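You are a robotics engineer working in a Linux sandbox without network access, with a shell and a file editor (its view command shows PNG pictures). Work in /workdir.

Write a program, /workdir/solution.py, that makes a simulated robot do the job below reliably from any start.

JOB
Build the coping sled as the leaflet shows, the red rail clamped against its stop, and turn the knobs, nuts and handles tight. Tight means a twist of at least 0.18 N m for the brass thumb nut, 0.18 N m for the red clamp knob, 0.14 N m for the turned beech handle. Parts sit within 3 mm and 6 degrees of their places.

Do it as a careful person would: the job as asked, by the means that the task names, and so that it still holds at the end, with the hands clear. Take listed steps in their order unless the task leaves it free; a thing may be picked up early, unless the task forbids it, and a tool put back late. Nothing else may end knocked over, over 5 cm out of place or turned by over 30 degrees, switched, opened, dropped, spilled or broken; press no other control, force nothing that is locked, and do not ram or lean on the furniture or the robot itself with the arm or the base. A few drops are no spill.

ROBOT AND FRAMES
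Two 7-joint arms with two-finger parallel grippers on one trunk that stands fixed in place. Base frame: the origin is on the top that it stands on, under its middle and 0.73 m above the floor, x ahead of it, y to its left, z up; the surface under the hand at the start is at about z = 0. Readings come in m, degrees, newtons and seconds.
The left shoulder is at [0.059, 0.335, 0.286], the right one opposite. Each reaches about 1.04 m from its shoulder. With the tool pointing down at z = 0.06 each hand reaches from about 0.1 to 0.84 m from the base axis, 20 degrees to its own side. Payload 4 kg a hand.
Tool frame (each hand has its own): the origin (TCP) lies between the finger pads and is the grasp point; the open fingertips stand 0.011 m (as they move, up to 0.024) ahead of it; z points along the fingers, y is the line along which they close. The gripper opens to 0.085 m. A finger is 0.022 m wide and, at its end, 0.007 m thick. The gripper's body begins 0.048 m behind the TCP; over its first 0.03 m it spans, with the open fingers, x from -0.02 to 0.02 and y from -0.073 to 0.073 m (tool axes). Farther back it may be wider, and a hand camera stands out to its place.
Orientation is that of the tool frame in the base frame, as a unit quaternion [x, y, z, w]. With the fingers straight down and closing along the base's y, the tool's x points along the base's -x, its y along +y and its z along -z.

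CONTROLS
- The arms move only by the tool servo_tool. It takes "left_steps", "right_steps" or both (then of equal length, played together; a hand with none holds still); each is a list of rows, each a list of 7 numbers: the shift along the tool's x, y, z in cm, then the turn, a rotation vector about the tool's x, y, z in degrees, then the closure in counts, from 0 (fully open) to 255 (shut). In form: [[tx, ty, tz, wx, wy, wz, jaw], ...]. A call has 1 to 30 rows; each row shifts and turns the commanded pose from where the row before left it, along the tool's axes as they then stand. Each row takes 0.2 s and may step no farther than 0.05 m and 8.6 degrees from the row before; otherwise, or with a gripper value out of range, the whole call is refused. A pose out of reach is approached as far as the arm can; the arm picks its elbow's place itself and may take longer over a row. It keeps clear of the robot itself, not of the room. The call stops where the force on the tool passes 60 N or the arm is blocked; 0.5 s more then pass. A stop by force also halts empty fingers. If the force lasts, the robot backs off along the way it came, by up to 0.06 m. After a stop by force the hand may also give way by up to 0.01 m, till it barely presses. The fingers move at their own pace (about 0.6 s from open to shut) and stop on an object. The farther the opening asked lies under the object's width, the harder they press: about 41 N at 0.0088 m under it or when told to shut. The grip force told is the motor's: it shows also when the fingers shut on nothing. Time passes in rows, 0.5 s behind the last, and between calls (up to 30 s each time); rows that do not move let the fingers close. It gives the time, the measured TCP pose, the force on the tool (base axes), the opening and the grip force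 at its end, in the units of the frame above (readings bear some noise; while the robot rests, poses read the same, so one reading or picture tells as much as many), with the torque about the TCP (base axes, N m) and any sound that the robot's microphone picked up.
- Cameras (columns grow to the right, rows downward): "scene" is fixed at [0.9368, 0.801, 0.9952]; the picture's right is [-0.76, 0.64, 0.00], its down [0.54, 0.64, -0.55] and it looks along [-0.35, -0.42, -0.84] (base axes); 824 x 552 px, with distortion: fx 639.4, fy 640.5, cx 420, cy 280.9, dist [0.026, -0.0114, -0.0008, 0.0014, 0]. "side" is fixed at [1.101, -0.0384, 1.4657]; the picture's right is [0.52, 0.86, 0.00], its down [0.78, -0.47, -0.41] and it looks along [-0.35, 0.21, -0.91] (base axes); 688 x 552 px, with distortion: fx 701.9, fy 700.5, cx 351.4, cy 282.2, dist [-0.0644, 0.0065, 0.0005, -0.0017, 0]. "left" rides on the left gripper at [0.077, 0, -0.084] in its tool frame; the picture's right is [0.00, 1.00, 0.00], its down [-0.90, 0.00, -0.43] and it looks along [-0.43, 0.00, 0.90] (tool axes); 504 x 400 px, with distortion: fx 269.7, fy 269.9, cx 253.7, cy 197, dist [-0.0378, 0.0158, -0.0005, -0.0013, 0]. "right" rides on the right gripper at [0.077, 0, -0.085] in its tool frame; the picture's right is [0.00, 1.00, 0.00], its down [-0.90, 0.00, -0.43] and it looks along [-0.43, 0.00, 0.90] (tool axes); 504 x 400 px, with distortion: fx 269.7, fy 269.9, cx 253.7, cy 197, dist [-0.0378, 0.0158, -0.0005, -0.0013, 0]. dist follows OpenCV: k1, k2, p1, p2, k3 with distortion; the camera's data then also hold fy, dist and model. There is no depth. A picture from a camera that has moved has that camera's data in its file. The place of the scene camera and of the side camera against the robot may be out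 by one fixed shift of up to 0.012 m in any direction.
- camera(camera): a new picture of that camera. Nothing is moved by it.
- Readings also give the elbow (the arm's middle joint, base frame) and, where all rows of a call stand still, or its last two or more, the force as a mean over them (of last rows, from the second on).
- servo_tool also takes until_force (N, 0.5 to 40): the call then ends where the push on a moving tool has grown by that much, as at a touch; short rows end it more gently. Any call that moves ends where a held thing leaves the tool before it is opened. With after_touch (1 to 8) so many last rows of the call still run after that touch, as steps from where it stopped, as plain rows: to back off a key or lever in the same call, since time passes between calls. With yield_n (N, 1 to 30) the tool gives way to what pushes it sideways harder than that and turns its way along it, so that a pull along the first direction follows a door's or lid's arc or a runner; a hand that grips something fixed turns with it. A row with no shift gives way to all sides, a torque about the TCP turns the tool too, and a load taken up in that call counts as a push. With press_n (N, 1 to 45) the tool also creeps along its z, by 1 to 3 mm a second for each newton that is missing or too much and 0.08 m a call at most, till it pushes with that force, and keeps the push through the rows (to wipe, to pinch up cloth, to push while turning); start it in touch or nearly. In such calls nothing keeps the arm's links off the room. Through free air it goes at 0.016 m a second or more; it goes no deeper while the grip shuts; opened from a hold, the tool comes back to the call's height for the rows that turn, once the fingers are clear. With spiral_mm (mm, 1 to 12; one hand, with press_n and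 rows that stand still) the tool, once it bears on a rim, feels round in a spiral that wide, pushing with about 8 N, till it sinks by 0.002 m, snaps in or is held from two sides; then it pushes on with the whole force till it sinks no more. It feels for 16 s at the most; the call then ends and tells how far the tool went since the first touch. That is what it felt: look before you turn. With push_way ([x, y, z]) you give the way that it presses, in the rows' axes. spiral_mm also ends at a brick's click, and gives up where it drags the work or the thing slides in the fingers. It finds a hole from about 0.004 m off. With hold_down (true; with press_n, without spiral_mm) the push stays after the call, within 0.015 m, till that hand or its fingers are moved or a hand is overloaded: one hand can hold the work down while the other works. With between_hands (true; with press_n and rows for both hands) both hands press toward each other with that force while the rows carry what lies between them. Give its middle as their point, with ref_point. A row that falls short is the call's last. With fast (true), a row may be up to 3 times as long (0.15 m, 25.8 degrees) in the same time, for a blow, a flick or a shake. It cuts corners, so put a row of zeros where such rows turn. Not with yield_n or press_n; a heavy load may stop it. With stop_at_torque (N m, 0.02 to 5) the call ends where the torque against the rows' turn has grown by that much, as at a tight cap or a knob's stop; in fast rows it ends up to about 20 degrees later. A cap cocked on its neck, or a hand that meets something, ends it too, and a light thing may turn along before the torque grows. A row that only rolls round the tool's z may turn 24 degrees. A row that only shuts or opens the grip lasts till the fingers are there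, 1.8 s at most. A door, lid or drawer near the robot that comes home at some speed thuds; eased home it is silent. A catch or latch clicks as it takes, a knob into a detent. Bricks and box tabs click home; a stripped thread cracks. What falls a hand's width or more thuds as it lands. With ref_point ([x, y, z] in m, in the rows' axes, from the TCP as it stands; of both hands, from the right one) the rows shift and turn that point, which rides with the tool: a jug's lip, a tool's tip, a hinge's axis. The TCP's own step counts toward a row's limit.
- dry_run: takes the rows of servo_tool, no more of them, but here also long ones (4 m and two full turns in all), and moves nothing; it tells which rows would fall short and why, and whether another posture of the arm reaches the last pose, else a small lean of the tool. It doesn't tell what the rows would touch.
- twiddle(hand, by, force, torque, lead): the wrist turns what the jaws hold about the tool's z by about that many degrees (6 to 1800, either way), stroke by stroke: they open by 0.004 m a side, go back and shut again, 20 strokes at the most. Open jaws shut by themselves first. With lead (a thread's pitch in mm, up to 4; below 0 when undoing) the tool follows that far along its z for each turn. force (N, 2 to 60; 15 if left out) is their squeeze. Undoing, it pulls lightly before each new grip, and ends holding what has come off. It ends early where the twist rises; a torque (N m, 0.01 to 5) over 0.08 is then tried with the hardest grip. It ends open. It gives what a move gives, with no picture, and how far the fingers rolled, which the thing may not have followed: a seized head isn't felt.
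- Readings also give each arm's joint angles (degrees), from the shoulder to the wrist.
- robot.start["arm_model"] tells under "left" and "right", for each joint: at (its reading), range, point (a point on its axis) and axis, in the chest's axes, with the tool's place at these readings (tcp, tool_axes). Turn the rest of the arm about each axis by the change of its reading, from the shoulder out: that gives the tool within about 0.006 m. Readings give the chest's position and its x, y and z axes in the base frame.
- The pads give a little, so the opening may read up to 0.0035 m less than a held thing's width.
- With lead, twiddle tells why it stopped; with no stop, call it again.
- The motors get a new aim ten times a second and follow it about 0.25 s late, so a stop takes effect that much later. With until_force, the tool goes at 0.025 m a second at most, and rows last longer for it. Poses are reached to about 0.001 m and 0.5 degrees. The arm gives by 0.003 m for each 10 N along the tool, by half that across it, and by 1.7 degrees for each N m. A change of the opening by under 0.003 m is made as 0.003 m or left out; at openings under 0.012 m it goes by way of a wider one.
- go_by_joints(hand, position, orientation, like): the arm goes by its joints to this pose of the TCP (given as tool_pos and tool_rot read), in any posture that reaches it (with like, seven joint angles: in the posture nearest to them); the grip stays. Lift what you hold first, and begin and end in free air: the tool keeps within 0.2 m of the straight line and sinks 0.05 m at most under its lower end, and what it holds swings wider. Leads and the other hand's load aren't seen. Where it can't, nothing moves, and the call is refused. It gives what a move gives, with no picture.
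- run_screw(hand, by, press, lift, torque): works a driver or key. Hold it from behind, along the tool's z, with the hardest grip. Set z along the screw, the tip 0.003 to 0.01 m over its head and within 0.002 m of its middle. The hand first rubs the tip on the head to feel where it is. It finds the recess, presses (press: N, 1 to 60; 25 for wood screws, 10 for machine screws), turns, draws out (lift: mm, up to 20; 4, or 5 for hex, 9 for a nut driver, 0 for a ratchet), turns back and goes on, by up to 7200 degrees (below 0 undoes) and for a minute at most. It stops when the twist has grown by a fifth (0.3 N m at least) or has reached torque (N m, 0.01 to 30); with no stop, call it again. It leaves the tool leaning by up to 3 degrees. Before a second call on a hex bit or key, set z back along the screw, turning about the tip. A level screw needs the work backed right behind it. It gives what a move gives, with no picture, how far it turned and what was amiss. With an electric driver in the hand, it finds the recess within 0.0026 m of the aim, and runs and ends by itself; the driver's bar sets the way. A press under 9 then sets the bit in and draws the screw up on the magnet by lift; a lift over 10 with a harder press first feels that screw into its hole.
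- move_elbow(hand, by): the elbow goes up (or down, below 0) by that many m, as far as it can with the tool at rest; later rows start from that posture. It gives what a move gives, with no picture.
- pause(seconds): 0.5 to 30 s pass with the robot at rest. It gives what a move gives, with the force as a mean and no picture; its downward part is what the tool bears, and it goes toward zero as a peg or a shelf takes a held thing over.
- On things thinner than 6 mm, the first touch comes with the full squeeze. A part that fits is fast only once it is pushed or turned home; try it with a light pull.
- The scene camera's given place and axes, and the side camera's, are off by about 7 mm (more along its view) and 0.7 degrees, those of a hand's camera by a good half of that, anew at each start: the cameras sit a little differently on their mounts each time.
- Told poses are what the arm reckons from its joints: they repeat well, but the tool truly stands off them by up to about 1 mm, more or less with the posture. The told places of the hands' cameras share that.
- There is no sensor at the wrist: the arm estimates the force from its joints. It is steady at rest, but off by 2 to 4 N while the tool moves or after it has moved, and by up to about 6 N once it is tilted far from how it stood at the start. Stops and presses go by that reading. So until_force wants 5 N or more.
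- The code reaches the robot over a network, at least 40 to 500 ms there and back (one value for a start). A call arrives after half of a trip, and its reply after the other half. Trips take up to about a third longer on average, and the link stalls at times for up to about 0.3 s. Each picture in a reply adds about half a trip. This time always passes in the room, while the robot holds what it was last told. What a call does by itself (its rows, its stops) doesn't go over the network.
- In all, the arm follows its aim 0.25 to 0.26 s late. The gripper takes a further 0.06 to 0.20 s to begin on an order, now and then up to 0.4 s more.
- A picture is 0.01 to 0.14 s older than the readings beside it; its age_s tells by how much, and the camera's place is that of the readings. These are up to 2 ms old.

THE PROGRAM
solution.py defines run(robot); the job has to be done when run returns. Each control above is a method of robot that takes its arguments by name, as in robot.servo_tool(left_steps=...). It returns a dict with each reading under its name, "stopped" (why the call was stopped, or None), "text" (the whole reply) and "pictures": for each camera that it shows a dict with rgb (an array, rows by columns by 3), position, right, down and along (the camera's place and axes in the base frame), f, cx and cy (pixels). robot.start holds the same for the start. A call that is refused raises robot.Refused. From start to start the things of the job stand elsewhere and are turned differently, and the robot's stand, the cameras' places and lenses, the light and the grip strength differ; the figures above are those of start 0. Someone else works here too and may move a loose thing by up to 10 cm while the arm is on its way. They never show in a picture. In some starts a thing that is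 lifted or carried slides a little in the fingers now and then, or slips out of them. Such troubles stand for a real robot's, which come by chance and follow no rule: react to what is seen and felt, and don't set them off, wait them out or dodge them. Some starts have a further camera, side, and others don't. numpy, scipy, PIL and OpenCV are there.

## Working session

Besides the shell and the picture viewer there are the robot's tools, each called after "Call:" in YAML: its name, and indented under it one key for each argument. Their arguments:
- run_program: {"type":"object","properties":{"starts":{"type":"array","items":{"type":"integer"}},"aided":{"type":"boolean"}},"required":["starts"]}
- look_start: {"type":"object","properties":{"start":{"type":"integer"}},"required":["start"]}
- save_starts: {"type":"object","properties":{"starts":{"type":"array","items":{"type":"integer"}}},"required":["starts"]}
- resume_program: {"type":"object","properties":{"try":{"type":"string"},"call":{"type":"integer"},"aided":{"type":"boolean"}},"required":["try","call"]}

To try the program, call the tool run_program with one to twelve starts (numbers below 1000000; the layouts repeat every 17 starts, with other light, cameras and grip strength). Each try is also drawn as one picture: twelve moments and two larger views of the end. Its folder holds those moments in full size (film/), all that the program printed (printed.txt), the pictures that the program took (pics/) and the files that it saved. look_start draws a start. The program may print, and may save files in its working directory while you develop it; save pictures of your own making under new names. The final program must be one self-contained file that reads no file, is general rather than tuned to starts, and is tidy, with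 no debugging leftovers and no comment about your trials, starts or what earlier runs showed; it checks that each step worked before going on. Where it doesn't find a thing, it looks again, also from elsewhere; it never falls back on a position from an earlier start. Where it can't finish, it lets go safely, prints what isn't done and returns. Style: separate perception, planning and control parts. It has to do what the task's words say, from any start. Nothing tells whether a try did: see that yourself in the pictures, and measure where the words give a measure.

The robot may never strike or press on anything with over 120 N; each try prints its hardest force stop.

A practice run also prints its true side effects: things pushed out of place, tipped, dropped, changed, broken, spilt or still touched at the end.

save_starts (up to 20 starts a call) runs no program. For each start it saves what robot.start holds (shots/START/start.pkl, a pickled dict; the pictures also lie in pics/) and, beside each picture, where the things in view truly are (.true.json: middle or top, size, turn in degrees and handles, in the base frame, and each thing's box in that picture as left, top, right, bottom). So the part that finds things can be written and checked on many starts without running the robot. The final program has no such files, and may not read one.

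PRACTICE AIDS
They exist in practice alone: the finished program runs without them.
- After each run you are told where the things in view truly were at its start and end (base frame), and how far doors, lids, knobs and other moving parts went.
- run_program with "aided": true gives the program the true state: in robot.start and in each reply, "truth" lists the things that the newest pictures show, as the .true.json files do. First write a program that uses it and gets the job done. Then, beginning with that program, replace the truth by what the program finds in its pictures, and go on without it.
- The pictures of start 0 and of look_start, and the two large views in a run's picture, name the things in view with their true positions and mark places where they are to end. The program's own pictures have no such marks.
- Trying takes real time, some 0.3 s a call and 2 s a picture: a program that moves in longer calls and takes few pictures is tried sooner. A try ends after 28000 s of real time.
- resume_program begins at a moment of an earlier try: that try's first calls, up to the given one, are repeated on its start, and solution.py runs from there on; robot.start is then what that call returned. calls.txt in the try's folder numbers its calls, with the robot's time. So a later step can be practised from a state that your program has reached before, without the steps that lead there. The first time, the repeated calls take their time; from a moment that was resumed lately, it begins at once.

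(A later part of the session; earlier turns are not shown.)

Call:
run_program:
  starts: [30,31,32,33]

```text
start 30: the program ran to its end; ended at 1965 s after 936 calls; force stops 0; side effects: none; picture: runs/019_start30/film.png
truly, at the start (base frame, m): sled base middle [0.586, 0.183, 0.037], turned -100.0 degrees; amber visor middle [0.536, -0.228, 0.023], turned 179.0 degrees; red trial rail middle [0.473, -0.149, 0.02], turned 89.0 degrees; pine backer block middle [0.659, -0.167, 0.02], turned -101.0 degrees; clamp bar middle [0.465, 0.387, 0.015], turned 180.0 degrees; walnut fence block middle [0.685, -0.087, 0.015], turned -81.0 degrees; yellow locking peg middle [0.512, -0.026, 0.031], turned -83.0 degrees; black collar middle [0.447, 0.444, 0.014], turned -73.0 degrees; visor pillar middle [0.396, 0.488, 0.029], turned 36.0 degrees; nylon washer middle [0.67, 0.45, 0.02], turned 90.0 degrees; walnut fence block middle [0.585, -0.048, 0.015], turned 109.0 degrees; yellow locking peg middle [0.456, -0.009, 0.031], turned -177.0 degrees; black collar middle [0.606, 0.549, 0.014], turned -76.0 degrees; visor pillar middle [0.691, 0.408, 0.029], turned -127.0 degrees; nylon washer middle [0.61, 0.45, 0.02], turned 90.0 degrees; brass thumb nut middle [0.714, 0.455, 0.01], turned 133.0 degrees
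truly, at the end (base frame, m): sled base middle [0.589, 0.181, 0.037], turned -100.0 degrees; amber visor middle [0.653, 0.169, 0.057], turned 79.0 degrees; red trial rail middle [0.596, 0.18, 0.024], turned 79.0 degrees; pine backer block middle [0.624, 0.136, 0.024], turned -100.0 degrees; clamp bar middle [0.569, 0.185, 0.041], turned 79.0 degrees; walnut fence block middle [0.542, 0.151, 0.019], turned -101.0 degrees; yellow locking peg middle [0.604, 0.14, 0.027], turned -53.0 degrees; black collar middle [0.576, 0.223, 0.03], turned -174.0 degrees; visor pillar middle [0.633, 0.056, 0.033], turned -4.0 degrees; nylon washer middle [0.675, 0.283, 0.063], turned 70.0 degrees; walnut fence block middle [0.556, 0.227, 0.019], turned 79.0 degrees; yellow locking peg middle [0.645, 0.132, 0.027], turned 171.0 degrees; black collar middle [0.562, 0.147, 0.03], turned -62.0 degrees; visor pillar middle [0.675, 0.282, 0.033], turned -143.0 degrees; nylon washer middle [0.633, 0.056, 0.063], turned 37.0 degrees; brass thumb nut middle [0.633, 0.056, 0.074], turned 132.0 degrees
Looking again: the nut slipped out.
Looking again: the handle slipped out.
The sled is built.

start 31: the program ran to its end; ended at 1540 s after 874 calls; force stops 0; side effects: none; picture: runs/019_start31/film.png
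truly, at the start (base frame, m): sled base middle [0.544, 0.162, 0.037], turned 177.0 degrees; amber visor middle [0.553, -0.25, 0.023], turned -177.0 degrees; red trial rail middle [0.507, -0.184, 0.02], turned -90.0 degrees; pine backer block middle [0.679, -0.155, 0.02], turned 16.0 degrees; clamp bar middle [0.498, 0.362, 0.015], turned 15.0 degrees; walnut fence block middle [0.684, -0.058, 0.015], turned 28.0 degrees; yellow locking peg middle [0.496, -0.027, 0.022], turned -154.0 degrees; black collar middle [0.487, 0.484, 0.014], turned 156.0 degrees; visor pillar middle [0.643, 0.378, 0.029], turned -161.0 degrees; nylon washer middle [0.674, 0.439, 0.02], turned 92.0 degrees; walnut fence block middle [0.51, -0.093, 0.015], turned 126.0 degrees; yellow locking peg middle [0.581, 0.017, 0.022], turned -180.0 degrees; black collar middle [0.432, 0.419, 0.014], turned 100.0 degrees; visor pillar middle [0.708, 0.378, 0.029], turned 101.0 degrees; nylon washer middle [0.614, 0.437, 0.02], turned 92.0 degrees; brass thumb nut middle [0.648, 0.483, 0.017], turned -51.0 degrees
truly, at the end (base frame, m): sled base middle [0.544, 0.163, 0.037], turned 177.0 degrees; amber visor middle [0.54, 0.098, 0.057], turned 177.0 degrees; red trial rail middle [0.544, 0.157, 0.024], turned 176.0 degrees; pine backer block middle [0.503, 0.123, 0.024], turned 177.0 degrees; clamp bar middle [0.546, 0.183, 0.041], turned -4.0 degrees; walnut fence block middle [0.508, 0.206, 0.019], turned -3.0 degrees; yellow locking peg middle [0.505, 0.143, 0.027], turned -137.0 degrees; black collar middle [0.508, 0.185, 0.03], turned 96.0 degrees; visor pillar middle [0.655, 0.09, 0.033], turned 174.0 degrees; nylon washer middle [0.426, 0.104, 0.063], turned 37.0 degrees; walnut fence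 block middle [0.586, 0.202, 0.019], turned -3.0 degrees; yellow locking peg middle [0.502, 0.101, 0.027], turned 7.0 degrees; black collar middle [0.585, 0.18, 0.03], turned 86.0 degrees; visor pillar middle [0.426, 0.104, 0.033], turned 63.0 degrees; nylon washer middle [0.656, 0.091, 0.063], turned 66.0 degrees; brass thumb nut middle [0.655, 0.09, 0.074], turned -115.0 degrees
Not sure: a nut has had all its turns, but doesn't feel tight.
The sled is built.

start 32: the program ran to its end; ended at 2645 s after 1461 calls; force stops 0; side effects: sled handle1 on the floor; picture: runs/019_start32/film.png
truly, at the start (base frame, m): sled base middle [0.568, 0.201, 0.037], turned 165.0 degrees; amber visor middle [0.553, -0.257, 0.023], turned -178.0 degrees; red trial rail middle [0.486, -0.182, 0.02], turned 92.0 degrees; pine backer block middle [0.65, -0.176, 0.02], turned 92.0 degrees; clamp bar middle [0.453, 0.399, 0.015], turned 178.0 degrees; walnut fence block middle [0.678, -0.08, 0.015], turned -20.0 degrees; yellow locking peg middle [0.389, 0.044, 0.007], turned 12.0 degrees; black collar middle [0.557, 0.377, 0.014], turned 8.0 degrees; visor pillar middle [0.492, 0.516, 0.029], turned -23.0 degrees; nylon washer middle [0.66, 0.453, 0.02], turned 88.0 degrees; walnut fence block middle [0.51, -0.1, 0.015], turned -116.0 degrees; yellow locking peg middle [0.58, -0.064, 0.031], turned 165.0 degrees; black collar middle [0.536, 0.524, 0.014], turned -5.0 degrees; visor pillar middle [0.36, 0.497, 0.008], turned -92.0 degrees; nylon washer middle [0.6, 0.455, 0.02], turned 88.0 degrees; brass thumb nut middle [0.663, 0.513, 0.017], turned 88.0 degrees
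truly, at the end (base frame, m): sled base middle [0.563, 0.204, 0.037], turned 164.0 degrees; amber visor middle [0.545, 0.141, 0.057], turned -16.0 degrees; red trial rail middle [0.562, 0.197, 0.024], turned 164.0 degrees; pine backer block middle [0.515, 0.173, 0.024], turned 164.0 degrees; clamp bar middle [0.569, 0.223, 0.041], turned 164.0 degrees; walnut fence block middle [0.537, 0.254, 0.019], turned -16.0 degrees; yellow locking peg middle [0.509, 0.153, 0.027], turned 11.0 degrees; black collar middle [0.606, 0.212, 0.03], turned -19.0 degrees; visor pillar middle [0.655, 0.109, 0.033], turned -69.0 degrees; nylon washer middle [0.656, 0.109, 0.063], turned 63.0 degrees; walnut fence block middle [0.612, 0.232, 0.019], turned -16.0 degrees; yellow locking peg middle [0.52, 0.193, 0.027], turned -123.0 degrees; black collar middle [0.532, 0.233, 0.03], turned -67.0 degrees; visor pillar middle [0.434, 0.171, 0.033], turned -75.0 degrees; nylon washer middle [0.435, 0.172, 0.063], turned 53.0 degrees; brass thumb nut middle [0.434, 0.172, 0.074], turned 35.0 degrees
Looking again: the peg or the base isn't where it was.
Looking again: the peg slipped out.
Looking again: the pillar slipped out.
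Looking again: the nut slipped out.
Looking again: the handle slipped out.
Not built in: handle.

start 33: the program ran to its end; ended at 1432 s after 802 calls; force stops 0; side effects: none; picture: runs/019_start33/film.png
truly, at the start (base frame, m): sled base middle [0.529, 0.221, 0.037], turned 88.0 degrees; amber visor middle [0.537, -0.175, 0.023], turned 179.0 degrees; red trial rail middle [0.474, -0.097, 0.02], turned 89.0 degrees; pine backer block middle [0.671, -0.106, 0.02], turned 100.0 degrees; clamp bar middle [0.523, 0.422, 0.015], turned 159.0 degrees; walnut fence block middle [0.7, 0.039, 0.014], turned -31.0 degrees; yellow locking peg middle [0.4, -0.038, 0.031], turned 89.0 degrees; black collar middle [0.51, 0.518, 0.014], turned 107.0 degrees; visor pillar middle [0.404, 0.69, 0.008], turned 0.0 degrees; nylon washer middle [0.67, 0.5, 0.02], turned 90.0 degrees; walnut fence block middle [0.588, 0.002, 0.015], turned 43.0 degrees; yellow locking peg middle [0.495, 0.037, 0.031], turned -140.0 degrees; black collar middle [0.536, 0.58, 0.014], turned -55.0 degrees; visor pillar middle [0.424, 0.438, 0.029], turned -119.0 degrees; nylon washer middle [0.61, 0.5, 0.02], turned 90.0 degrees; brass thumb nut middle [0.674, 0.593, 0.017], turned -173.0 degrees
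truly, at the end (base frame, m): sled base middle [0.533, 0.22, 0.037], turned 95.0 degrees; amber visor middle [0.468, 0.214, 0.057], turned 95.0 degrees; red trial rail middle [0.527, 0.219, 0.024], turned 95.0 degrees; pine backer block middle [0.487, 0.254, 0.024], turned 95.0 degrees; clamp bar middle [0.553, 0.221, 0.041], turned 95.0 degrees; walnut fence block middle [0.571, 0.262, 0.019], turned -85.0 degrees; yellow locking peg middle [0.466, 0.253, 0.027], turned 100.0 degrees; black collar middle [0.55, 0.26, 0.03], turned 157.0 degrees; visor pillar middle [0.457, 0.329, 0.033], turned -136.0 degrees; nylon washer middle [0.458, 0.328, 0.063], turned 72.0 degrees; walnut fence block middle [0.577, 0.185, 0.019], turned 95.0 degrees; yellow locking peg middle [0.508, 0.256, 0.027], turned -95.0 degrees; black collar middle [0.556, 0.182, 0.03], turned -160.0 degrees; visor pillar middle [0.478, 0.1, 0.033], turned -164.0 degrees; nylon washer middle [0.478, 0.099, 0.063], turned 35.0 degrees; brass thumb nut middle [0.457, 0.328, 0.074], turned 111.0 degrees
Looking again: something is in the way of the fence.
The sled is built.
```

```bash
cd /workdir; grep -v 'fly\|aim\|   w[0-9]\|gripped\|stroke\|>>\|screw from\|seen True\|twists' runs/019_start32/log.txt | cut -c1-220
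```

```text
learnt; missing {}
STEP 0 fence clock 51.7 real 171 cpu 78
  t=52 move fence [ 0.51  -0.1    0.014] tilt 0 sc 0.60 left c0.7 tilts 0/0 w40 gaps 8/4 drop 0 -> place
   in: above -0.1 (depth -1.0 travel 43.4) side [0.4 0.1] F [0.2 0.7 0.8]
STEP 1 fence clock 117.1 real 249 cpu 79
  t=117 move fence [ 0.68  -0.08   0.014] tilt 0 sc 0.47 right c1.4 tilts 15/15 w40 gaps 8/4 drop 0 -> place
  t=124 move fence [ 0.677 -0.079  0.014] tilt 0 sc 0.69 right c1.4 tilts 15/15 w40 gaps 8/4 drop 0 -> place
   in: above 0.6 (depth -1.0 travel 43.4) side [0.9 0.6] F [-2.8 -2.1  0.2]
STEP 2 backer clock 158.0 real 313 cpu 81
  t=158 move backer [ 0.652 -0.177  0.019] tilt 0 sc 0.60 right c0.3 tilts 15/15 w36 gaps 8/4 drop 0 -> place
  t=162 move backer [ 0.652 -0.174  0.019] tilt 0 sc 0.85 right c0.3 tilts 15/15 w36 gaps 8/4 drop 0 -> place
   in: above 0.9 (depth -1.0 travel 0) side [0.4 0.7] F [-1.2  0.2  2.9]
STEP 3 rail clock 193.4 real 363 cpu 83
  t=193 move rail [ 0.487 -0.182  0.021] tilt 0 sc 0.55 left c1.4 tilts 0/0 w36 gaps 8/4 drop 0 -> place
   in: above 1.3 (depth -1.0 travel 12) side [-0.2  0.1] F [0.5 0.8 5.4]
STEP 4 peg clock 235.9 real 427 cpu 85
  t=236 move peg [ 0.581 -0.063  0.03 ] tilt 0 sc 0.55 left c0.3 tilts 0/0 w15 gaps 8/4 drop 2 -> place
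   backer miss [-1.9  1.2 -0. ]
   in: above 2.3 (depth 2.5 travel 30.2) side [-0.2 -0.6] F [ 2.6  0.3 -2.1]
STEP 5 peg clock 266.9 real 474 cpu 86
  t=267 move peg [0.389 0.045 0.006] tilt 82 sc 0.64 right c2.7 tilts 22/60 w15 gaps 8/4 drop 8 -> place
   backer miss [-1.1  0.4 -0. ]
   in: above 28.8 (depth 8.4 travel 30.2) side [-1.1  1. ] F [-3.5 -0.9  2.8]
   backer miss [-0.2 -0.1 -0. ]
   in: above 28.7 (depth 8.4 travel 30.2) side [0.5 0.1] F [-1.6 -0.8  6.2]
   backer miss [-1.1  0.6 -0. ]
   in: above 28.6 (depth 8.4 travel 30.2) side [-0.2  0.8] F [-3.1  0.4  3.7]
   backer miss [-0.3 -0.6 -0. ]
   in: above 28.6 (depth 8.4 travel 30.2) side [-0.3  0.2] F [-2.9  1.   5.1]
   backer miss [-1.3  0.2 -0. ]
   in: above 28.8 (depth 8.4 travel 30.2) side [-1.   0.2] F [-3.3  1.5  4.4]
   in: above 28.5 (depth 8.4 travel 30.2) side [1.4 1. ] F [-2.1  0.8  5.2]
   backer miss [-1.1 -0.1 -0. ]
   in: above 28.8 (depth 8.4 travel 30.2) side [-0. -1.] F [-4.4  2.1  1.6]
   backer miss [-1.9  0.4 -0. ]
   in: above 28.5 (depth 8.4 travel 30.2) side [-2.5  2.5] F [-2.3  2.4  5.3]
   looked round [0.389 0.045 0.006] missing {}
  t=392 move peg [0.39  0.045 0.005] tilt 84 sc 0.52 right c3.3 tilts 24/60 w15 gaps 8/4 drop 10 -> place
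   backer miss [-2.1  0.3 -0. ]
   in: above 29.1 (depth 9.6 travel 30.2) side [-1.5  0.8] F [-3.3 -0.3  3.4]
   backer miss [-0.2 -1.  -0. ]
   in: above 29.1 (depth 9.6 travel 30.2) side [ 0.4 -1.1] F [-3.4 -0.3  5.2]
   in: above 28.4 (depth 9.6 travel 30.2) side [ 0.2 -0.3] F [-3.9  1.   3.8]
   in: above 28.6 (depth 9.6 travel 30.2) side [-0.1  1.1] F [-3.3  0.5  4.5]
   in: above 28.4 (depth 9.6 travel 30.2) side [-0.2 -0.4] F [-1.3  2.9  4.7]
   in: above 28.5 (depth 9.6 travel 30.2) side [1.6 0.9] F [-2.9 -0.4  2.9]
   in: above 28.8 (depth 9.6 travel 30.2) side [ 1.3 -1. ] F [-2.8  1.   5.7]
   in: above 29.1 (depth 9.6 travel 30.2) side [-0.4  2.3] F [-2.9  1.2  5. ]
   looked round [0.39  0.045 0.005] missing {}
  t=515 move peg [0.392 0.043 0.005] tilt 85 sc 0.54 right c3.3 tilts 25/60 w15 gaps 8/4 drop 10 -> place
   backer miss [-2.6  0.2 -0. ]
   in: above 28.7 (depth 9.6 travel 30.2) side [-2.1  0.4] F [-3.   1.9  4.8]
   in: above 28.7 (depth 9.6 travel 30.2) side [0.3 0.3] F [-2.9  1.2  5.7]
   in: above 28.5 (depth 9.6 travel 30.2) side [ 1.3 -0.4] F [-1.8  1.7  4.2]
   in: above 28.7 (depth 9.6 travel 30.2) side [0.  0.6] F [-2.8  1.5  0.8]
   backer miss [-2.7  0.7 -0. ]
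   in: above 28.5 (depth 9.6 travel 30.2) side [-3.2  0.5] F [-3.3  1.2  3.9]
   in: above 28.4 (depth 9.6 travel 30.2) side [1.6 0.9] F [-1.9 -0.5  6.7]
   in: above 28.5 (depth 9.6 travel 30.2) side [ 1.6 -1.5] F [-3.9  1.   5.2]
   in: above 28.8 (depth 9.6 travel 30.2) side [-0.7  2.1] F [-2.7 -0.5  5.3]
   looked round [0.392 0.043 0.005] missing {}
  t=642 move backer [0.517 0.171 0.023] tilt 0 sc 0.64 left c1.2 tilts 0/0 w76 gaps 5/4 drop 0 -> place
   in: above -0.5 (depth -1.0 travel 0) side [-0.2 -0.1] F [0.8 0.7 0.2]
   looked round [0.519 0.171 0.024] missing {}
  t=705 move peg [0.4   0.041 0.016] tilt 83 sc 0.46 right c2.9 tilts 27/60 w15 gaps 8/4 drop 0 -> place
   MISHAP the peg or the base isn't where it was
   looked round [0.4   0.041 0.016] missing {}
  t=743 move peg [0.393 0.041 0.003] tilt 83 sc 0.58 right c9.8 tilts 7/0 w15 gaps 8/4 drop 0 -> rest 90 [ 0.54  -0.061  0.016]
   looked round [ 0.54  -0.061  0.016] missing {}
  t=793 move peg [ 0.541 -0.059  0.014] tilt 79 sc 0.46 left c2.2 tilts 34/45 w15 gaps 8/4 drop 7 -> place
   MISHAP the peg slipped out
   looked round [0.509 0.067 0.138] missing {}
  t=844 move peg [0.57  0.068 0.007] tilt 82 sc 0.65 right c2.6 tilts 22/60 w15 gaps 8/4 drop 7 -> place
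   in: above 28.8 (depth 6.7 travel 30.2) side [0.1 0.4] F [-1.5 -1.6  3.1]
   in: above 28.8 (depth 6.7 travel 30.2) side [-0.1  0.6] F [-4.2 -0.6  4.2]
   in: above 28.6 (depth 6.7 travel 30.2) side [ 1.2 -0.3] F [-3.7  0.6  5.6]
   in: above 8.1 (depth 6.7 travel 30.2) side [-0.9  1.2] F [-2.6  3.6  0.6]
   left peg seen False 0.18 caught False misses [ 0.6 -0.3  0.1]
   looked round [0.517 0.149 0.026] missing {'peg': 1}
  t=933 move backer [0.52  0.17  0.021] tilt 0 sc 0.52 left c1.3 tilts 0/0 w76 gaps 5/4 drop 0 -> place
   in: above -0.6 (depth -1.0 travel 0) side [-0.3  0.4] F [1.9 0.1 1. ]
   looked round [0.519 0.172 0.024] missing {'peg': 1}
  t=1002 move peg [0.526 0.189 0.022] tilt 5 sc 0.41 left c0.8 tilts 5/0 w15 gaps 8/4 drop 0 -> place
  t=1026 move peg [0.525 0.192 0.022] tilt 6 sc 0.43 left c0.9 tilts 6/0 w15 gaps 8/4 drop 0 -> place
   backer miss [-0.   0.3 -0. ]
   in: above -0.9 (depth -1.0 travel 30.2) side [-0.1  0.4] F [ 0.8 -0.3 -1.6]
   NO PLAN
   surveyed, missing {}
STEP 6 collar clock 1140.2 real 1732 cpu 191
  t=1140 move collar [0.557 0.378 0.013] tilt 0 sc 0.75 left c0.6 tilts 0/0 w20 gaps 8/4 drop 0 -> place
   in: above 0.0 (depth -1.0 travel 31.4) side [-0.1 -0.5] F [2.8 0.1 1.8]
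STEP 7 collar clock 1186.3 real 1784 cpu 193
  t=1186 move collar [0.536 0.525 0.013] tilt 0 sc 0.73 left c0.7 tilts 0/0 w20 gaps 8/4 drop 0 -> place
   in: above -0.3 (depth -1.0 travel 31.4) side [-0.2  0. ] F [ 0.7 -1.2  2.4]
STEP 8 bar clock 1220.1 real 1829 cpu 195
  t=1220 move bar [0.453 0.399 0.014] tilt 0 sc 0.85 left c0.6 tilts 0/0 w26 gaps 8/4 drop 0 -> place
   in: above -0.2 (depth -1.0 travel 21.4) side [ 0.3 -0.2] F [1.1 1.  1.5]
STEP 9 knob clock 1248.4 real 1862 cpu 196
  t=1248 move knob [0.482 0.616 0.022] tilt 0 sc 0.69 left c0.1 tilts 0/0 w37 gaps 8/4 drop 0 -> place
   in: above 7.1 (depth 6.9 travel 9.4) side [-0.  0.] F [-1.3 -1.5 -0.7]
   tight with -34 deg to go, above -0.1
STEP 10 knob clock 1385.1 real 2121 cpu 197
  t=1385 move knob [0.67  0.612 0.022] tilt 0 sc 0.70 left c0.3 tilts 0/0 w37 gaps 8/4 drop 0 -> place
   in: above 7.2 (depth 6.9 travel 9.4) side [-0.3 -0.1] F [ 0.5  0.8 -0.4]
   tight with -30 deg to go, above 2.2
STEP 11 pillar clock 1538.5 real 2406 cpu 198
  t=1538 move pillar [0.492 0.516 0.028] tilt 0 sc 0.70 left c0.1 tilts 0/0 w18 gaps 8/4 drop 0 -> place
   in: above 0.1 (depth -1.0 travel 61.4) side [0.1 0.4] F [ 1.6 -0.8  1.8]
STEP 12 pillar clock 1570.6 real 2445 cpu 199
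  t=1571 move pillar [0.36  0.498 0.008] tilt 90 sc 0.47 left c7.3 tilts 0/0 w18 gaps 8/4 drop 0 -> rest 90 [0.54  0.684 0.009]
   looked round [0.54  0.684 0.009] missing {}
  t=1620 move pillar [0.541 0.685 0.008] tilt 90 sc 0.52 left c2.8 tilts 45/45 w18 gaps 8/4 drop 0 -> place
   MISHAP the pillar slipped out
   looked round [0.528 0.707 0.122] missing {}
  t=1660 move pillar [0.537 0.694 0.02 ] tilt 0 sc 0.60 left c0.1 tilts 0/0 w18 gaps 8/4 drop 0 -> place
   in: above 0.5 (depth -1.0 travel 61.4) side [ 0.3 -0.1] F [1. 0. 3.]
STEP 13 visor clock 1695.7 real 2571 cpu 204
  t=1696 move visor [ 0.555 -0.258  0.022] tilt 0 sc 0.65 right c0.4 tilts 15/15 w48 gaps 8/4 drop 0 -> place
  t=1703 move visor [ 0.554 -0.256  0.022] tilt 0 sc 0.78 right c0.4 tilts 15/15 w48 gaps 8/4 drop 0 -> place
   in: above 4.5 (depth -1.0 travel 21.4) side [ 1.9 -0.4] F [-0.6 -2.4 -0.3]
   in: above 4.8 (depth -1.0 travel 21.4) side [0.3 0.1] F [ 0.1  0.6 -0.1]
   in: above 7.5 (depth -1.0 travel 21.4) side [-1.5  0.1] F [ 1.1 -1.2 -3.2]
   in: above 2.9 (depth -1.0 travel 21.4) side [ 1.2 -0. ] F [-0.2 -1.5  5.5]
   looked round [0.545 0.138 0.057] missing {'visor': 1}
   NO PLAN
   surveyed, missing {}
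  t=1864 move visor [0.548 0.138 0.068] tilt 6 sc 0.64 left c0.3 tilts 6/0 w48 gaps 8/4 drop 0 -> place
   in: above 0.1 (depth -1.0 travel 21.4) side [ 0.1 -0.1] F [ 1.9 -0.9 -2.1]
STEP 14 washer clock 1912.9 real 2877 cpu 242
  t=1913 move washer [0.661 0.453 0.019] tilt 0 sc 0.84 left c0.2 tilts 0/0 w20 gaps 8/4 drop 2 -> place
   in: above 3.0 (depth 2.5 travel 13.4) side [ 0.1 -0.1] F [ 1.7 -1.2 -2.8]
STEP 15 washer clock 1943.2 real 2911 cpu 244
  t=1943 move washer [0.601 0.456 0.019] tilt 0 sc 0.83 left c0.2 tilts 0/0 w20 gaps 8/4 drop 2 -> place
   in: above 2.0 (depth 2.2 travel 13.4) side [ 0.2 -0.3] F [ 0.  -0.6 -0.9]
STEP 16 nut clock 1973.5 real 2958 cpu 245
  t=1974 move nut [0.603 0.516 0.016] tilt 0 sc 0.79 left c0.1 tilts 0/0 w26 gaps 8/4 drop 0 -> place
   in: above 5.8 (depth 5.9 travel 8.4) side [-0.  -0.1] F [ 1.2  2.  -1.8]
   tight with -95 deg to go, above -4.9
STEP 17 nut clock 2157.0 real 3462 cpu 246
  t=2157 move nut [0.663 0.513 0.016] tilt 0 sc 0.81 left c0.1 tilts 0/0 w26 gaps 8/4 drop 0 -> place
   MISHAP the nut slipped out
   looked round [0.662 0.514 0.122] missing {}
  t=2181 move nut [0.663 0.512 0.016] tilt 0 sc 0.80 left c0.1 tilts 0/0 w26 gaps 8/4 drop 0 -> place
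   in: above 6.8 (depth 5.9 travel 8.4) side [0.  0.2] F [ 2.  -0.9 -3.7]
   tight with -109 deg to go, above -4.6
STEP 18 handle clock 2368.4 real 4006 cpu 249
  t=2368 move handle [0.433 0.523 0.046] tilt 0 sc 0.65 left c0.1 tilts 0/0 w32 gaps 8/4 drop 0 -> place
   in: above 8.3 (depth 8.9 travel 11.4) side [0.4 0. ] F [-0.2  0.4 -1.9]
   tight with -19 deg to go, above 4.0
STEP 19 handle clock 2455.3 real 4167 cpu 250
  t=2455 move handle [0.331 0.598 0.016] tilt 87 sc 0.82 left c4.2 tilts 42/45 w32 gaps 8/4 drop 0 -> rest 0 [0.531 0.676 0.038]
  t=2494 move handle [0.532 0.676 0.038] tilt 0 sc 0.55 left c0.1 tilts 0/0 w32 gaps 8/4 drop 0 -> place
   MISHAP the handle slipped out
   looked round [0.532 0.678 0.16 ] missing {'handle': 1}
   NO PLAN
   surveyed, missing {'handle': 1}
   final fence kept [0.2 0.2 0.6] seen (np.float64(0.65), array([ 0.6, -0.2,  0.7]))
   final fence kept [0.3 0.  0.3] seen (np.float64(0.51), array([0.7, 1.4, 0.2]))
   final rail kept [1.3 0.1 0.3] seen (np.float64(0.75), array([1.3, 0.1, 0.4]))
   final backer kept [ 0.5 -0.8  0. ] seen None
   final peg kept [ 0.5 -0.5  0.2] seen (np.float64(0.7), array([ 0.5, -0.3,  0.3]))
   final peg kept [ 0.9 -0.1  2.3] seen None
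   final collar kept [ 0.4 -0.1  0. ] seen None
   final collar kept [ 0.3 -0.3  0. ] seen None
   final bar kept [ 0.2 -1.   0.1] seen (np.float64(0.76), array([ 0.7, -0.2,  0.3]))
   final knob kept [0.2 0.3 0.7] seen (np.float64(0.66), array([ 0.3, -0.1,  0.7]))
   final knob kept [0.2 0.  0.9] seen (np.float64(0.68), array([ 0. , -0. ,  0.9]))
   final pillar kept [0.2 0.1 0.1] seen None
   final pillar kept [0.4 0.2 0. ] seen None
   final visor kept [0.3 0.1 0.2] seen (np.float64(0.81), array([ 0.5, -0.2,  0.3]))
   final washer kept [0.5 0.2 0.1] seen None
   final washer kept [ 0.6 -0.2  0. ] seen None
   final nut kept [0.6 0.3 0.1] seen (np.float64(0.76), array([ 0.2, -0.1,  0.2]))
   final nut kept [0.6 0.2 0.2] seen (np.float64(0.76), array([ 0.2, -0.1,  0.4]))
   final handle kept [0.9 1.1 0.1] seen (np.float64(0.7), array([ 0.3, -0.3,  0.1]))
```

View /workdir/runs/019_start32/film.png

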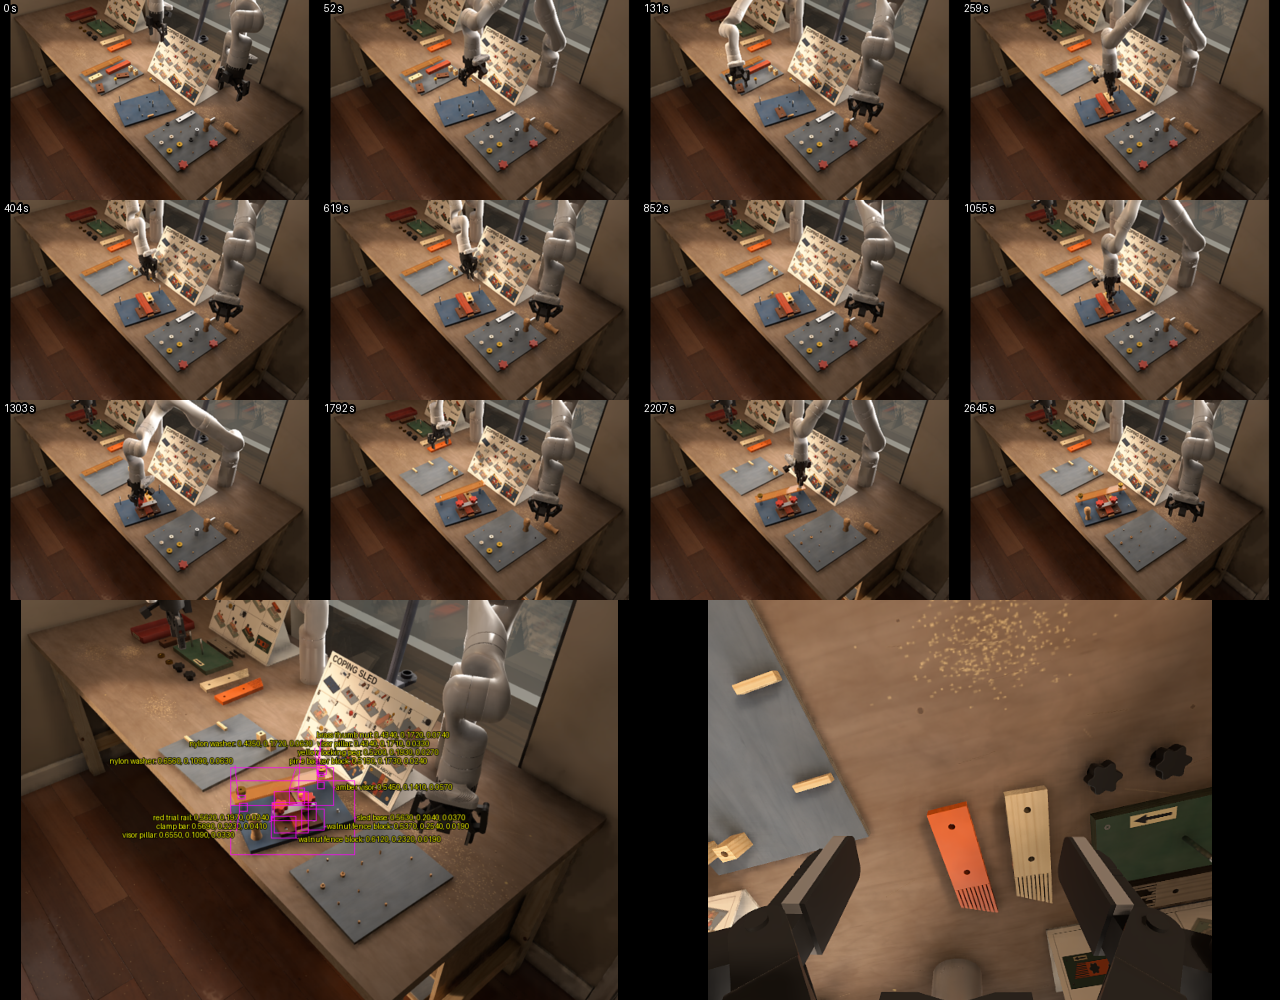

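```bash
cd /workdir; for s in 30 31 33; do echo "=== $s"; grep -v 'fly\|aim\|   w[0-9]\|gripped\|stroke\|>>\|screw from\|seen True\|twists\|final\|backer miss' runs/019_start$s/log.txt | grep -v 'STEP' | grep -v 'in: above \(-\?[0-2]\.[0-9]\) ' | cut -c1-170; done
```

```text
=== 30
learnt; missing {}
  t=62 move fence [ 0.585 -0.049  0.014] tilt 0 sc 0.86 left c0.7 tilts 0/0 w40 gaps 8/4 drop 0 -> place
  t=131 move fence [ 0.685 -0.087  0.014] tilt 0 sc 0.81 right c1.0 tilts 15/15 w40 gaps 8/4 drop 1 -> place
  t=176 move backer [ 0.659 -0.168  0.019] tilt 0 sc 0.86 right c0.7 tilts 15/15 w36 gaps 8/4 drop 0 -> place
  t=215 move rail [ 0.472 -0.15   0.019] tilt 0 sc 0.85 left c1.1 tilts 0/0 w36 gaps 8/4 drop 0 -> place
  t=263 move peg [ 0.511 -0.027  0.03 ] tilt 2 sc 0.70 left c0.2 tilts 2/0 w15 gaps 8/4 drop 2 -> place
  t=299 move peg [ 0.456 -0.009  0.03 ] tilt 0 sc 0.73 left c0.3 tilts 0/0 w15 gaps 8/4 drop 2 -> place
  t=337 move collar [0.447 0.443 0.013] tilt 0 sc 0.77 left c0.6 tilts 0/0 w20 gaps 8/4 drop 0 -> place
  t=378 move collar [0.606 0.548 0.013] tilt 0 sc 0.75 left c0.7 tilts 0/0 w20 gaps 8/4 drop 0 -> place
   looked round [0.559 0.147 0.03 ] missing {}
  t=444 move bar [0.465 0.386 0.014] tilt 0 sc 0.86 left c0.6 tilts 0/0 w26 gaps 8/4 drop 0 -> place
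  t=490 move knob [0.545 0.596 0.022] tilt 0 sc 0.73 left c0.1 tilts 0/0 w37 gaps 8/4 drop 0 -> place
   in: above 6.9 (depth 6.9 travel 9.4) side [ 0.1 -0. ] F [-0.6  1.7 -0.7]
   tight with -39 deg to go, above 1.0
  t=638 move knob [0.737 0.596 0.019] tilt 89 sc 0.64 left c7.0 tilts 16/15 w42 gaps 8/4 drop 0 -> rest 90 [0.61  0.657 0.019]
   looked round [0.61  0.657 0.019] missing {}
  t=695 move knob [0.61  0.658 0.019] tilt 90 sc 0.64 left c3.6 tilts 45/45 w42 gaps 8/4 drop 0 -> rest 0 [0.61  0.657 0.013]
  t=734 move knob [0.61  0.657 0.013] tilt 0 sc 0.65 left c0.1 tilts 0/0 w37 gaps 8/4 drop 0 -> place
   in: above 7.9 (depth 6.9 travel 9.4) side [-0.3  0.2] F [ 0.1 -0.5  1.5]
   tight with -31 deg to go, above 3.0
  t=923 move pillar [0.691 0.407 0.029] tilt 0 sc 0.67 left c0.1 tilts 0/0 w18 gaps 8/4 drop 0 -> place
  t=961 move pillar [0.396 0.487 0.029] tilt 0 sc 0.64 left c0.1 tilts 0/0 w18 gaps 8/4 drop 0 -> place
  t=1000 move visor [ 0.535 -0.229  0.023] tilt 0 sc 0.85 left c0.7 tilts 15/15 w48 gaps 8/4 drop 0 -> place
  t=1038 move washer [0.67  0.448 0.019] tilt 0 sc 0.78 left c0.2 tilts 0/0 w20 gaps 8/4 drop 3 -> place
  t=1076 move washer [0.61  0.449 0.019] tilt 0 sc 0.81 left c0.3 tilts 0/0 w20 gaps 8/4 drop 4 -> place
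   in: above 3.2 (depth 3.7 travel 13.4) side [-0.  -0.1] F [ 0.6  1.2 -1.1]
  t=1113 move nut [0.56  0.539 0.017] tilt 0 sc 0.80 left c0.1 tilts 0/0 w26 gaps 8/4 drop 0 -> place
   in: above 5.8 (depth 5.9 travel 8.4) side [-0.8  0.7] F [ 2.2  0.8 -1.9]
   tight with -98 deg to go, above -4.5
  t=1311 move nut [0.715 0.454 0.01 ] tilt 14 sc 0.76 left c2.5 tilts 1/15 w26 gaps 8/4 drop 0 -> rest 0 [0.545 0.385 0.016]
   MISHAP the nut slipped out
   looked round [0.547 0.388 0.123] missing {}
  t=1342 move nut [0.569 0.395 0.016] tilt 0 sc 0.80 left c0.1 tilts 0/0 w26 gaps 8/4 drop 0 -> place
   in: above 4.8 (depth 5.9 travel 8.4) side [-0.4  0.2] F [ 1.9  2.6 -2.3]
   tight with -99 deg to go, above -3.6
  t=1563 move handle [0.505 0.509 0.024] tilt 88 sc 0.77 left c3.9 tilts 43/45 w32 gaps 8/4 drop 0 -> rest 0 [0.545 0.513 0.046]
  t=1602 move handle [0.546 0.512 0.046] tilt 0 sc 0.47 left c0.1 tilts 0/0 w32 gaps 8/4 drop 0 -> place
   in: above 8.8 (depth 8.9 travel 11.4) side [-0.5  0.1] F [ 0.9  1.  -2. ]
   tight with -96 deg to go, above -0.9
  t=1721 move handle [0.467 0.598 0.024] tilt 87 sc 0.72 left c4.1 tilts 27/60 w32 gaps 8/4 drop 0 -> rest 0 [0.505 0.585 0.046]
   MISHAP the handle slipped out
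   looked round [0.449 0.599 0.131] missing {}
  t=1766 move handle [0.47  0.599 0.024] tilt 87 sc 0.79 left c4.0 tilts 27/60 w32 gaps 8/4 drop 0 -> rest 0 [0.505 0.585 0.046]
  t=1808 move handle [0.505 0.586 0.046] tilt 0 sc 0.75 left c0.1 tilts 0/0 w32 gaps 8/4 drop 0 -> place
   in: above 9.1 (depth 8.9 travel 11.4) side [-0.5  0.3] F [ 0.2 -0.4 -0.7]
   tight with -192 deg to go, above 1.3
=== 31
learnt; missing {}
  t=47 move fence [ 0.509 -0.094  0.014] tilt 0 sc 0.82 left c0.8 tilts 0/0 w40 gaps 8/4 drop 0 -> place
  t=111 move fence [ 0.684 -0.059  0.014] tilt 0 sc 0.74 left c1.2 tilts 15/15 w40 gaps 8/4 drop 0 -> place
  t=142 move backer [ 0.678 -0.155  0.019] tilt 0 sc 0.88 right c0.2 tilts 0/0 w36 gaps 8/4 drop 0 -> place
  t=180 move rail [ 0.507 -0.184  0.019] tilt 0 sc 0.86 left c1.6 tilts 0/0 w36 gaps 8/4 drop 0 -> place
  t=218 move peg [ 0.496 -0.027  0.022] tilt 0 sc 0.68 left c0.2 tilts 0/0 w15 gaps 8/4 drop 2 -> place
  t=249 move peg [0.581 0.017 0.022] tilt 180 sc 0.63 right c9.5 tilts 60/30 w15 gaps 8/4 drop 4 -> rest 90 [ 0.543 -0.074  0.016]
   looked round [ 0.543 -0.074  0.016] missing {}
  t=308 move peg [ 0.543 -0.075  0.016] tilt 83 sc 0.60 left c2.4 tilts 53/30 w15 gaps 8/4 drop 7 -> place
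   in: above 6.8 (depth 7.0 travel 30.2) side [-0.3 -0.3] F [ 1.3 -1.9  0.9]
  t=350 move collar [0.431 0.419 0.013] tilt 0 sc 0.76 left c0.4 tilts 0/0 w20 gaps 8/4 drop 0 -> place
  t=382 move collar [0.486 0.484 0.013] tilt 0 sc 0.71 left c0.7 tilts 0/0 w20 gaps 8/4 drop 0 -> place
  t=413 move bar [0.498 0.362 0.014] tilt 0 sc 0.69 left c0.5 tilts 0/0 w26 gaps 8/4 drop 0 -> place
  t=442 move knob [0.631 0.574 0.022] tilt 0 sc 0.64 left c0.1 tilts 0/0 w37 gaps 8/4 drop 0 -> place
   in: above 6.9 (depth 6.9 travel 9.4) side [-0.2 -0.3] F [2.4 0.2 0.5]
   tight with -48 deg to go, above -1.3
  t=568 move knob [0.553 0.58  0.022] tilt 0 sc 0.68 left c0.1 tilts 0/0 w37 gaps 8/4 drop 0 -> place
   in: above 7.3 (depth 6.9 travel 9.4) side [-0.1  0.1] F [0.2 0.  0.1]
   tight with -52 deg to go, above -3.0
  t=703 move pillar [0.643 0.378 0.029] tilt 0 sc 0.55 left c0.1 tilts 0/0 w18 gaps 8/4 drop 0 -> place
  t=735 move pillar [0.708 0.378 0.029] tilt 0 sc 0.63 left c0.1 tilts 0/0 w18 gaps 8/4 drop 0 -> place
  t=766 move visor [ 0.553 -0.251  0.022] tilt 0 sc 0.74 right c0.3 tilts 0/0 w48 gaps 8/4 drop 0 -> place
  t=800 move washer [0.614 0.437 0.019] tilt 0 sc 0.76 left c0.2 tilts 0/0 w20 gaps 8/4 drop 2 -> place
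  t=831 move washer [0.674 0.439 0.019] tilt 0 sc 0.69 left c0.2 tilts 0/0 w20 gaps 8/4 drop 2 -> place
  t=859 move nut [0.648 0.483 0.017] tilt 0 sc 0.73 left c0.1 tilts 0/0 w26 gaps 8/4 drop 0 -> place
   in: above 6.6 (depth 5.9 travel 8.4) side [0.4 0.1] F [ 2.7 -1.5  0.1]
  t=1098 move nut [0.562 0.421 0.017] tilt 0 sc 0.67 left c0.1 tilts 0/0 w26 gaps 8/4 drop 0 -> place
   in: above 5.2 (depth 5.9 travel 8.4) side [ 0.6 -0.2] F [ 4.2 -0.9 -1.7]
   tight with -101 deg to go, above -5.0
  t=1248 move handle [0.428 0.51  0.025] tilt 89 sc 0.70 left c4.5 tilts 44/45 w32 gaps 8/4 drop 0 -> rest 0 [0.543 0.382 0.046]
  t=1254 move handle [0.43  0.509 0.025] tilt 89 sc 0.68 left c4.4 tilts 44/45 w32 gaps 8/4 drop 0 -> rest 0 [0.551 0.382 0.046]
  t=1285 move handle [0.551 0.381 0.046] tilt 0 sc 0.44 left c0.1 tilts 0/0 w32 gaps 8/4 drop 0 -> place
   in: above 9.1 (depth 8.9 travel 11.4) side [0.3 0.1] F [ 2.4  1.5 -1.1]
   tight with -91 deg to go, above -0.8
  t=1392 move handle [0.472 0.57  0.025] tilt 89 sc 0.68 left c4.2 tilts 29/60 w32 gaps 8/4 drop 0 -> rest 0 [0.503 0.566 0.046]
  t=1399 move handle [0.472 0.567 0.025] tilt 88 sc 0.80 left c4.1 tilts 28/60 w32 gaps 8/4 drop 0 -> rest 0 [0.503 0.566 0.046]
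  t=1426 move handle [0.503 0.567 0.046] tilt 0 sc 0.75 left c0.1 tilts 0/0 w32 gaps 8/4 drop 0 -> place
   in: above 8.8 (depth 8.9 travel 11.4) side [-0.5 -0.5] F [1.3 0.4 0.2]
   tight with -96 deg to go, above -1.8
=== 33
learnt; missing {}
  t=47 move fence [0.588 0.002 0.014] tilt 0 sc 0.73 left c0.7 tilts 0/0 w40 gaps 8/4 drop 0 -> place
   MISHAP something is in the way of the fence
   looked round [0.588 0.002 0.014] missing {}
  t=104 move fence [ 0.527 -0.006  0.014] tilt 0 sc 0.83 left c0.6 tilts 0/0 w40 gaps 8/4 drop 0 -> place
  t=138 move fence [0.7   0.039 0.014] tilt 14 sc 0.61 left c2.0 tilts 7/15 w76 gaps 5/4 drop 2 -> place
  t=169 move backer [ 0.671 -0.107  0.019] tilt 0 sc 0.86 right c0.8 tilts 15/15 w36 gaps 8/4 drop 0 -> place
  t=206 move rail [ 0.474 -0.098  0.019] tilt 0 sc 0.78 left c1.1 tilts 0/0 w36 gaps 8/4 drop 0 -> place
  t=244 move peg [0.495 0.036 0.03 ] tilt 0 sc 0.75 left c0.2 tilts 0/0 w15 gaps 8/4 drop 2 -> place
  t=273 move peg [ 0.399 -0.038  0.03 ] tilt 0 sc 0.65 left c0.3 tilts 0/0 w15 gaps 8/4 drop 3 -> place
  t=303 move collar [0.536 0.58  0.013] tilt 0 sc 0.74 left c0.4 tilts 0/0 w20 gaps 8/4 drop 0 -> place
  t=335 move collar [0.51  0.518 0.013] tilt 0 sc 0.72 left c0.6 tilts 0/0 w20 gaps 8/4 drop 0 -> place
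  t=366 move bar [0.523 0.422 0.014] tilt 0 sc 0.82 left c0.6 tilts 0/0 w26 gaps 8/4 drop 0 -> place
  t=396 move knob [0.517 0.644 0.022] tilt 0 sc 0.73 left c0.4 tilts 0/0 w37 gaps 5/4 drop 0 -> place
   in: above 7.0 (depth 6.9 travel 9.4) side [ 0.  -0.1] F [-0.5 -2.8  2.1]
   tight with -28 deg to go, above 0.3
  t=529 move knob [0.653 0.684 0.016] tilt 58 sc 0.62 left c4.9 tilts 2/60 w42 gaps 8/4 drop 0 -> rest 0 [0.572 0.712 0.013]
  t=562 move knob [0.572 0.712 0.013] tilt 0 sc 0.68 left c0.1 tilts 0/0 w37 gaps 8/4 drop 0 -> place
   in: above 7.7 (depth 6.9 travel 9.4) side [ 0.5 -0.1] F [-2.5 -1.1  3.2]
   tight with -38 deg to go, above -0.1
  t=690 move pillar [0.424 0.438 0.029] tilt 0 sc 0.68 left c0.1 tilts 0/0 w18 gaps 8/4 drop 0 -> place
  t=723 move pillar [0.404 0.69  0.008] tilt 90 sc 0.43 left c3.2 tilts 30/60 w18 gaps 8/4 drop 0 -> place
  t=759 move visor [ 0.537 -0.175  0.023] tilt 0 sc 0.81 left c0.5 tilts 15/15 w48 gaps 8/4 drop 0 -> place
  t=795 move washer [0.61 0.5  0.02] tilt 0 sc 0.84 left c0.2 tilts 0/0 w20 gaps 8/4 drop 3 -> place
   in: above 3.0 (depth 2.9 travel 13.4) side [-0.2 -0.1] F [-0.1 -1.1  1.2]
  t=825 move washer [0.67 0.5  0.02] tilt 0 sc 0.84 left c0.2 tilts 0/0 w20 gaps 8/4 drop 2 -> place
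  t=853 move nut [0.61  0.56  0.017] tilt 0 sc 0.69 left c0.1 tilts 0/0 w26 gaps 8/4 drop 0 -> place
   in: above 6.9 (depth 5.9 travel 8.4) side [ 0.3 -0.3] F [-1.5 -1.6  1.6]
   tight with -128 deg to go, above -4.6
  t=1009 move nut [0.674 0.593 0.017] tilt 0 sc 0.79 left c0.2 tilts 0/0 w26 gaps 8/4 drop 0 -> place
   in: above 5.7 (depth 5.9 travel 8.4) side [-0.3  0.6] F [0.  1.  1.4]
   tight with -93 deg to go, above -3.6
  t=1149 move handle [0.474 0.659 0.023] tilt 78 sc 0.72 left c3.2 tilts 48/30 w32 gaps 8/4 drop 0 -> rest 0 [0.501 0.712 0.038]
  t=1180 move handle [0.502 0.712 0.038] tilt 0 sc 0.51 left c0.1 tilts 0/0 w32 gaps 8/4 drop 0 -> place
   in: above 9.8 (depth 8.9 travel 11.4) side [-0.1 -0.2] F [ 0.5 -1.2  1.2]
   tight with -52 deg to go, above 0.9
  t=1274 move handle [0.438 0.515 0.025] tilt 87 sc 0.73 left c3.7 tilts 42/45 w32 gaps 8/4 drop 0 -> rest 0 [0.508 0.608 0.046]
  t=1305 move handle [0.509 0.609 0.046] tilt 0 sc 0.47 left c0.1 tilts 0/0 w32 gaps 8/4 drop 0 -> place
   in: above 9.3 (depth 8.9 travel 11.4) side [-0.5  0.4] F [-1.  -0.8  1. ]
   tight with -78 deg to go, above 0.8
```

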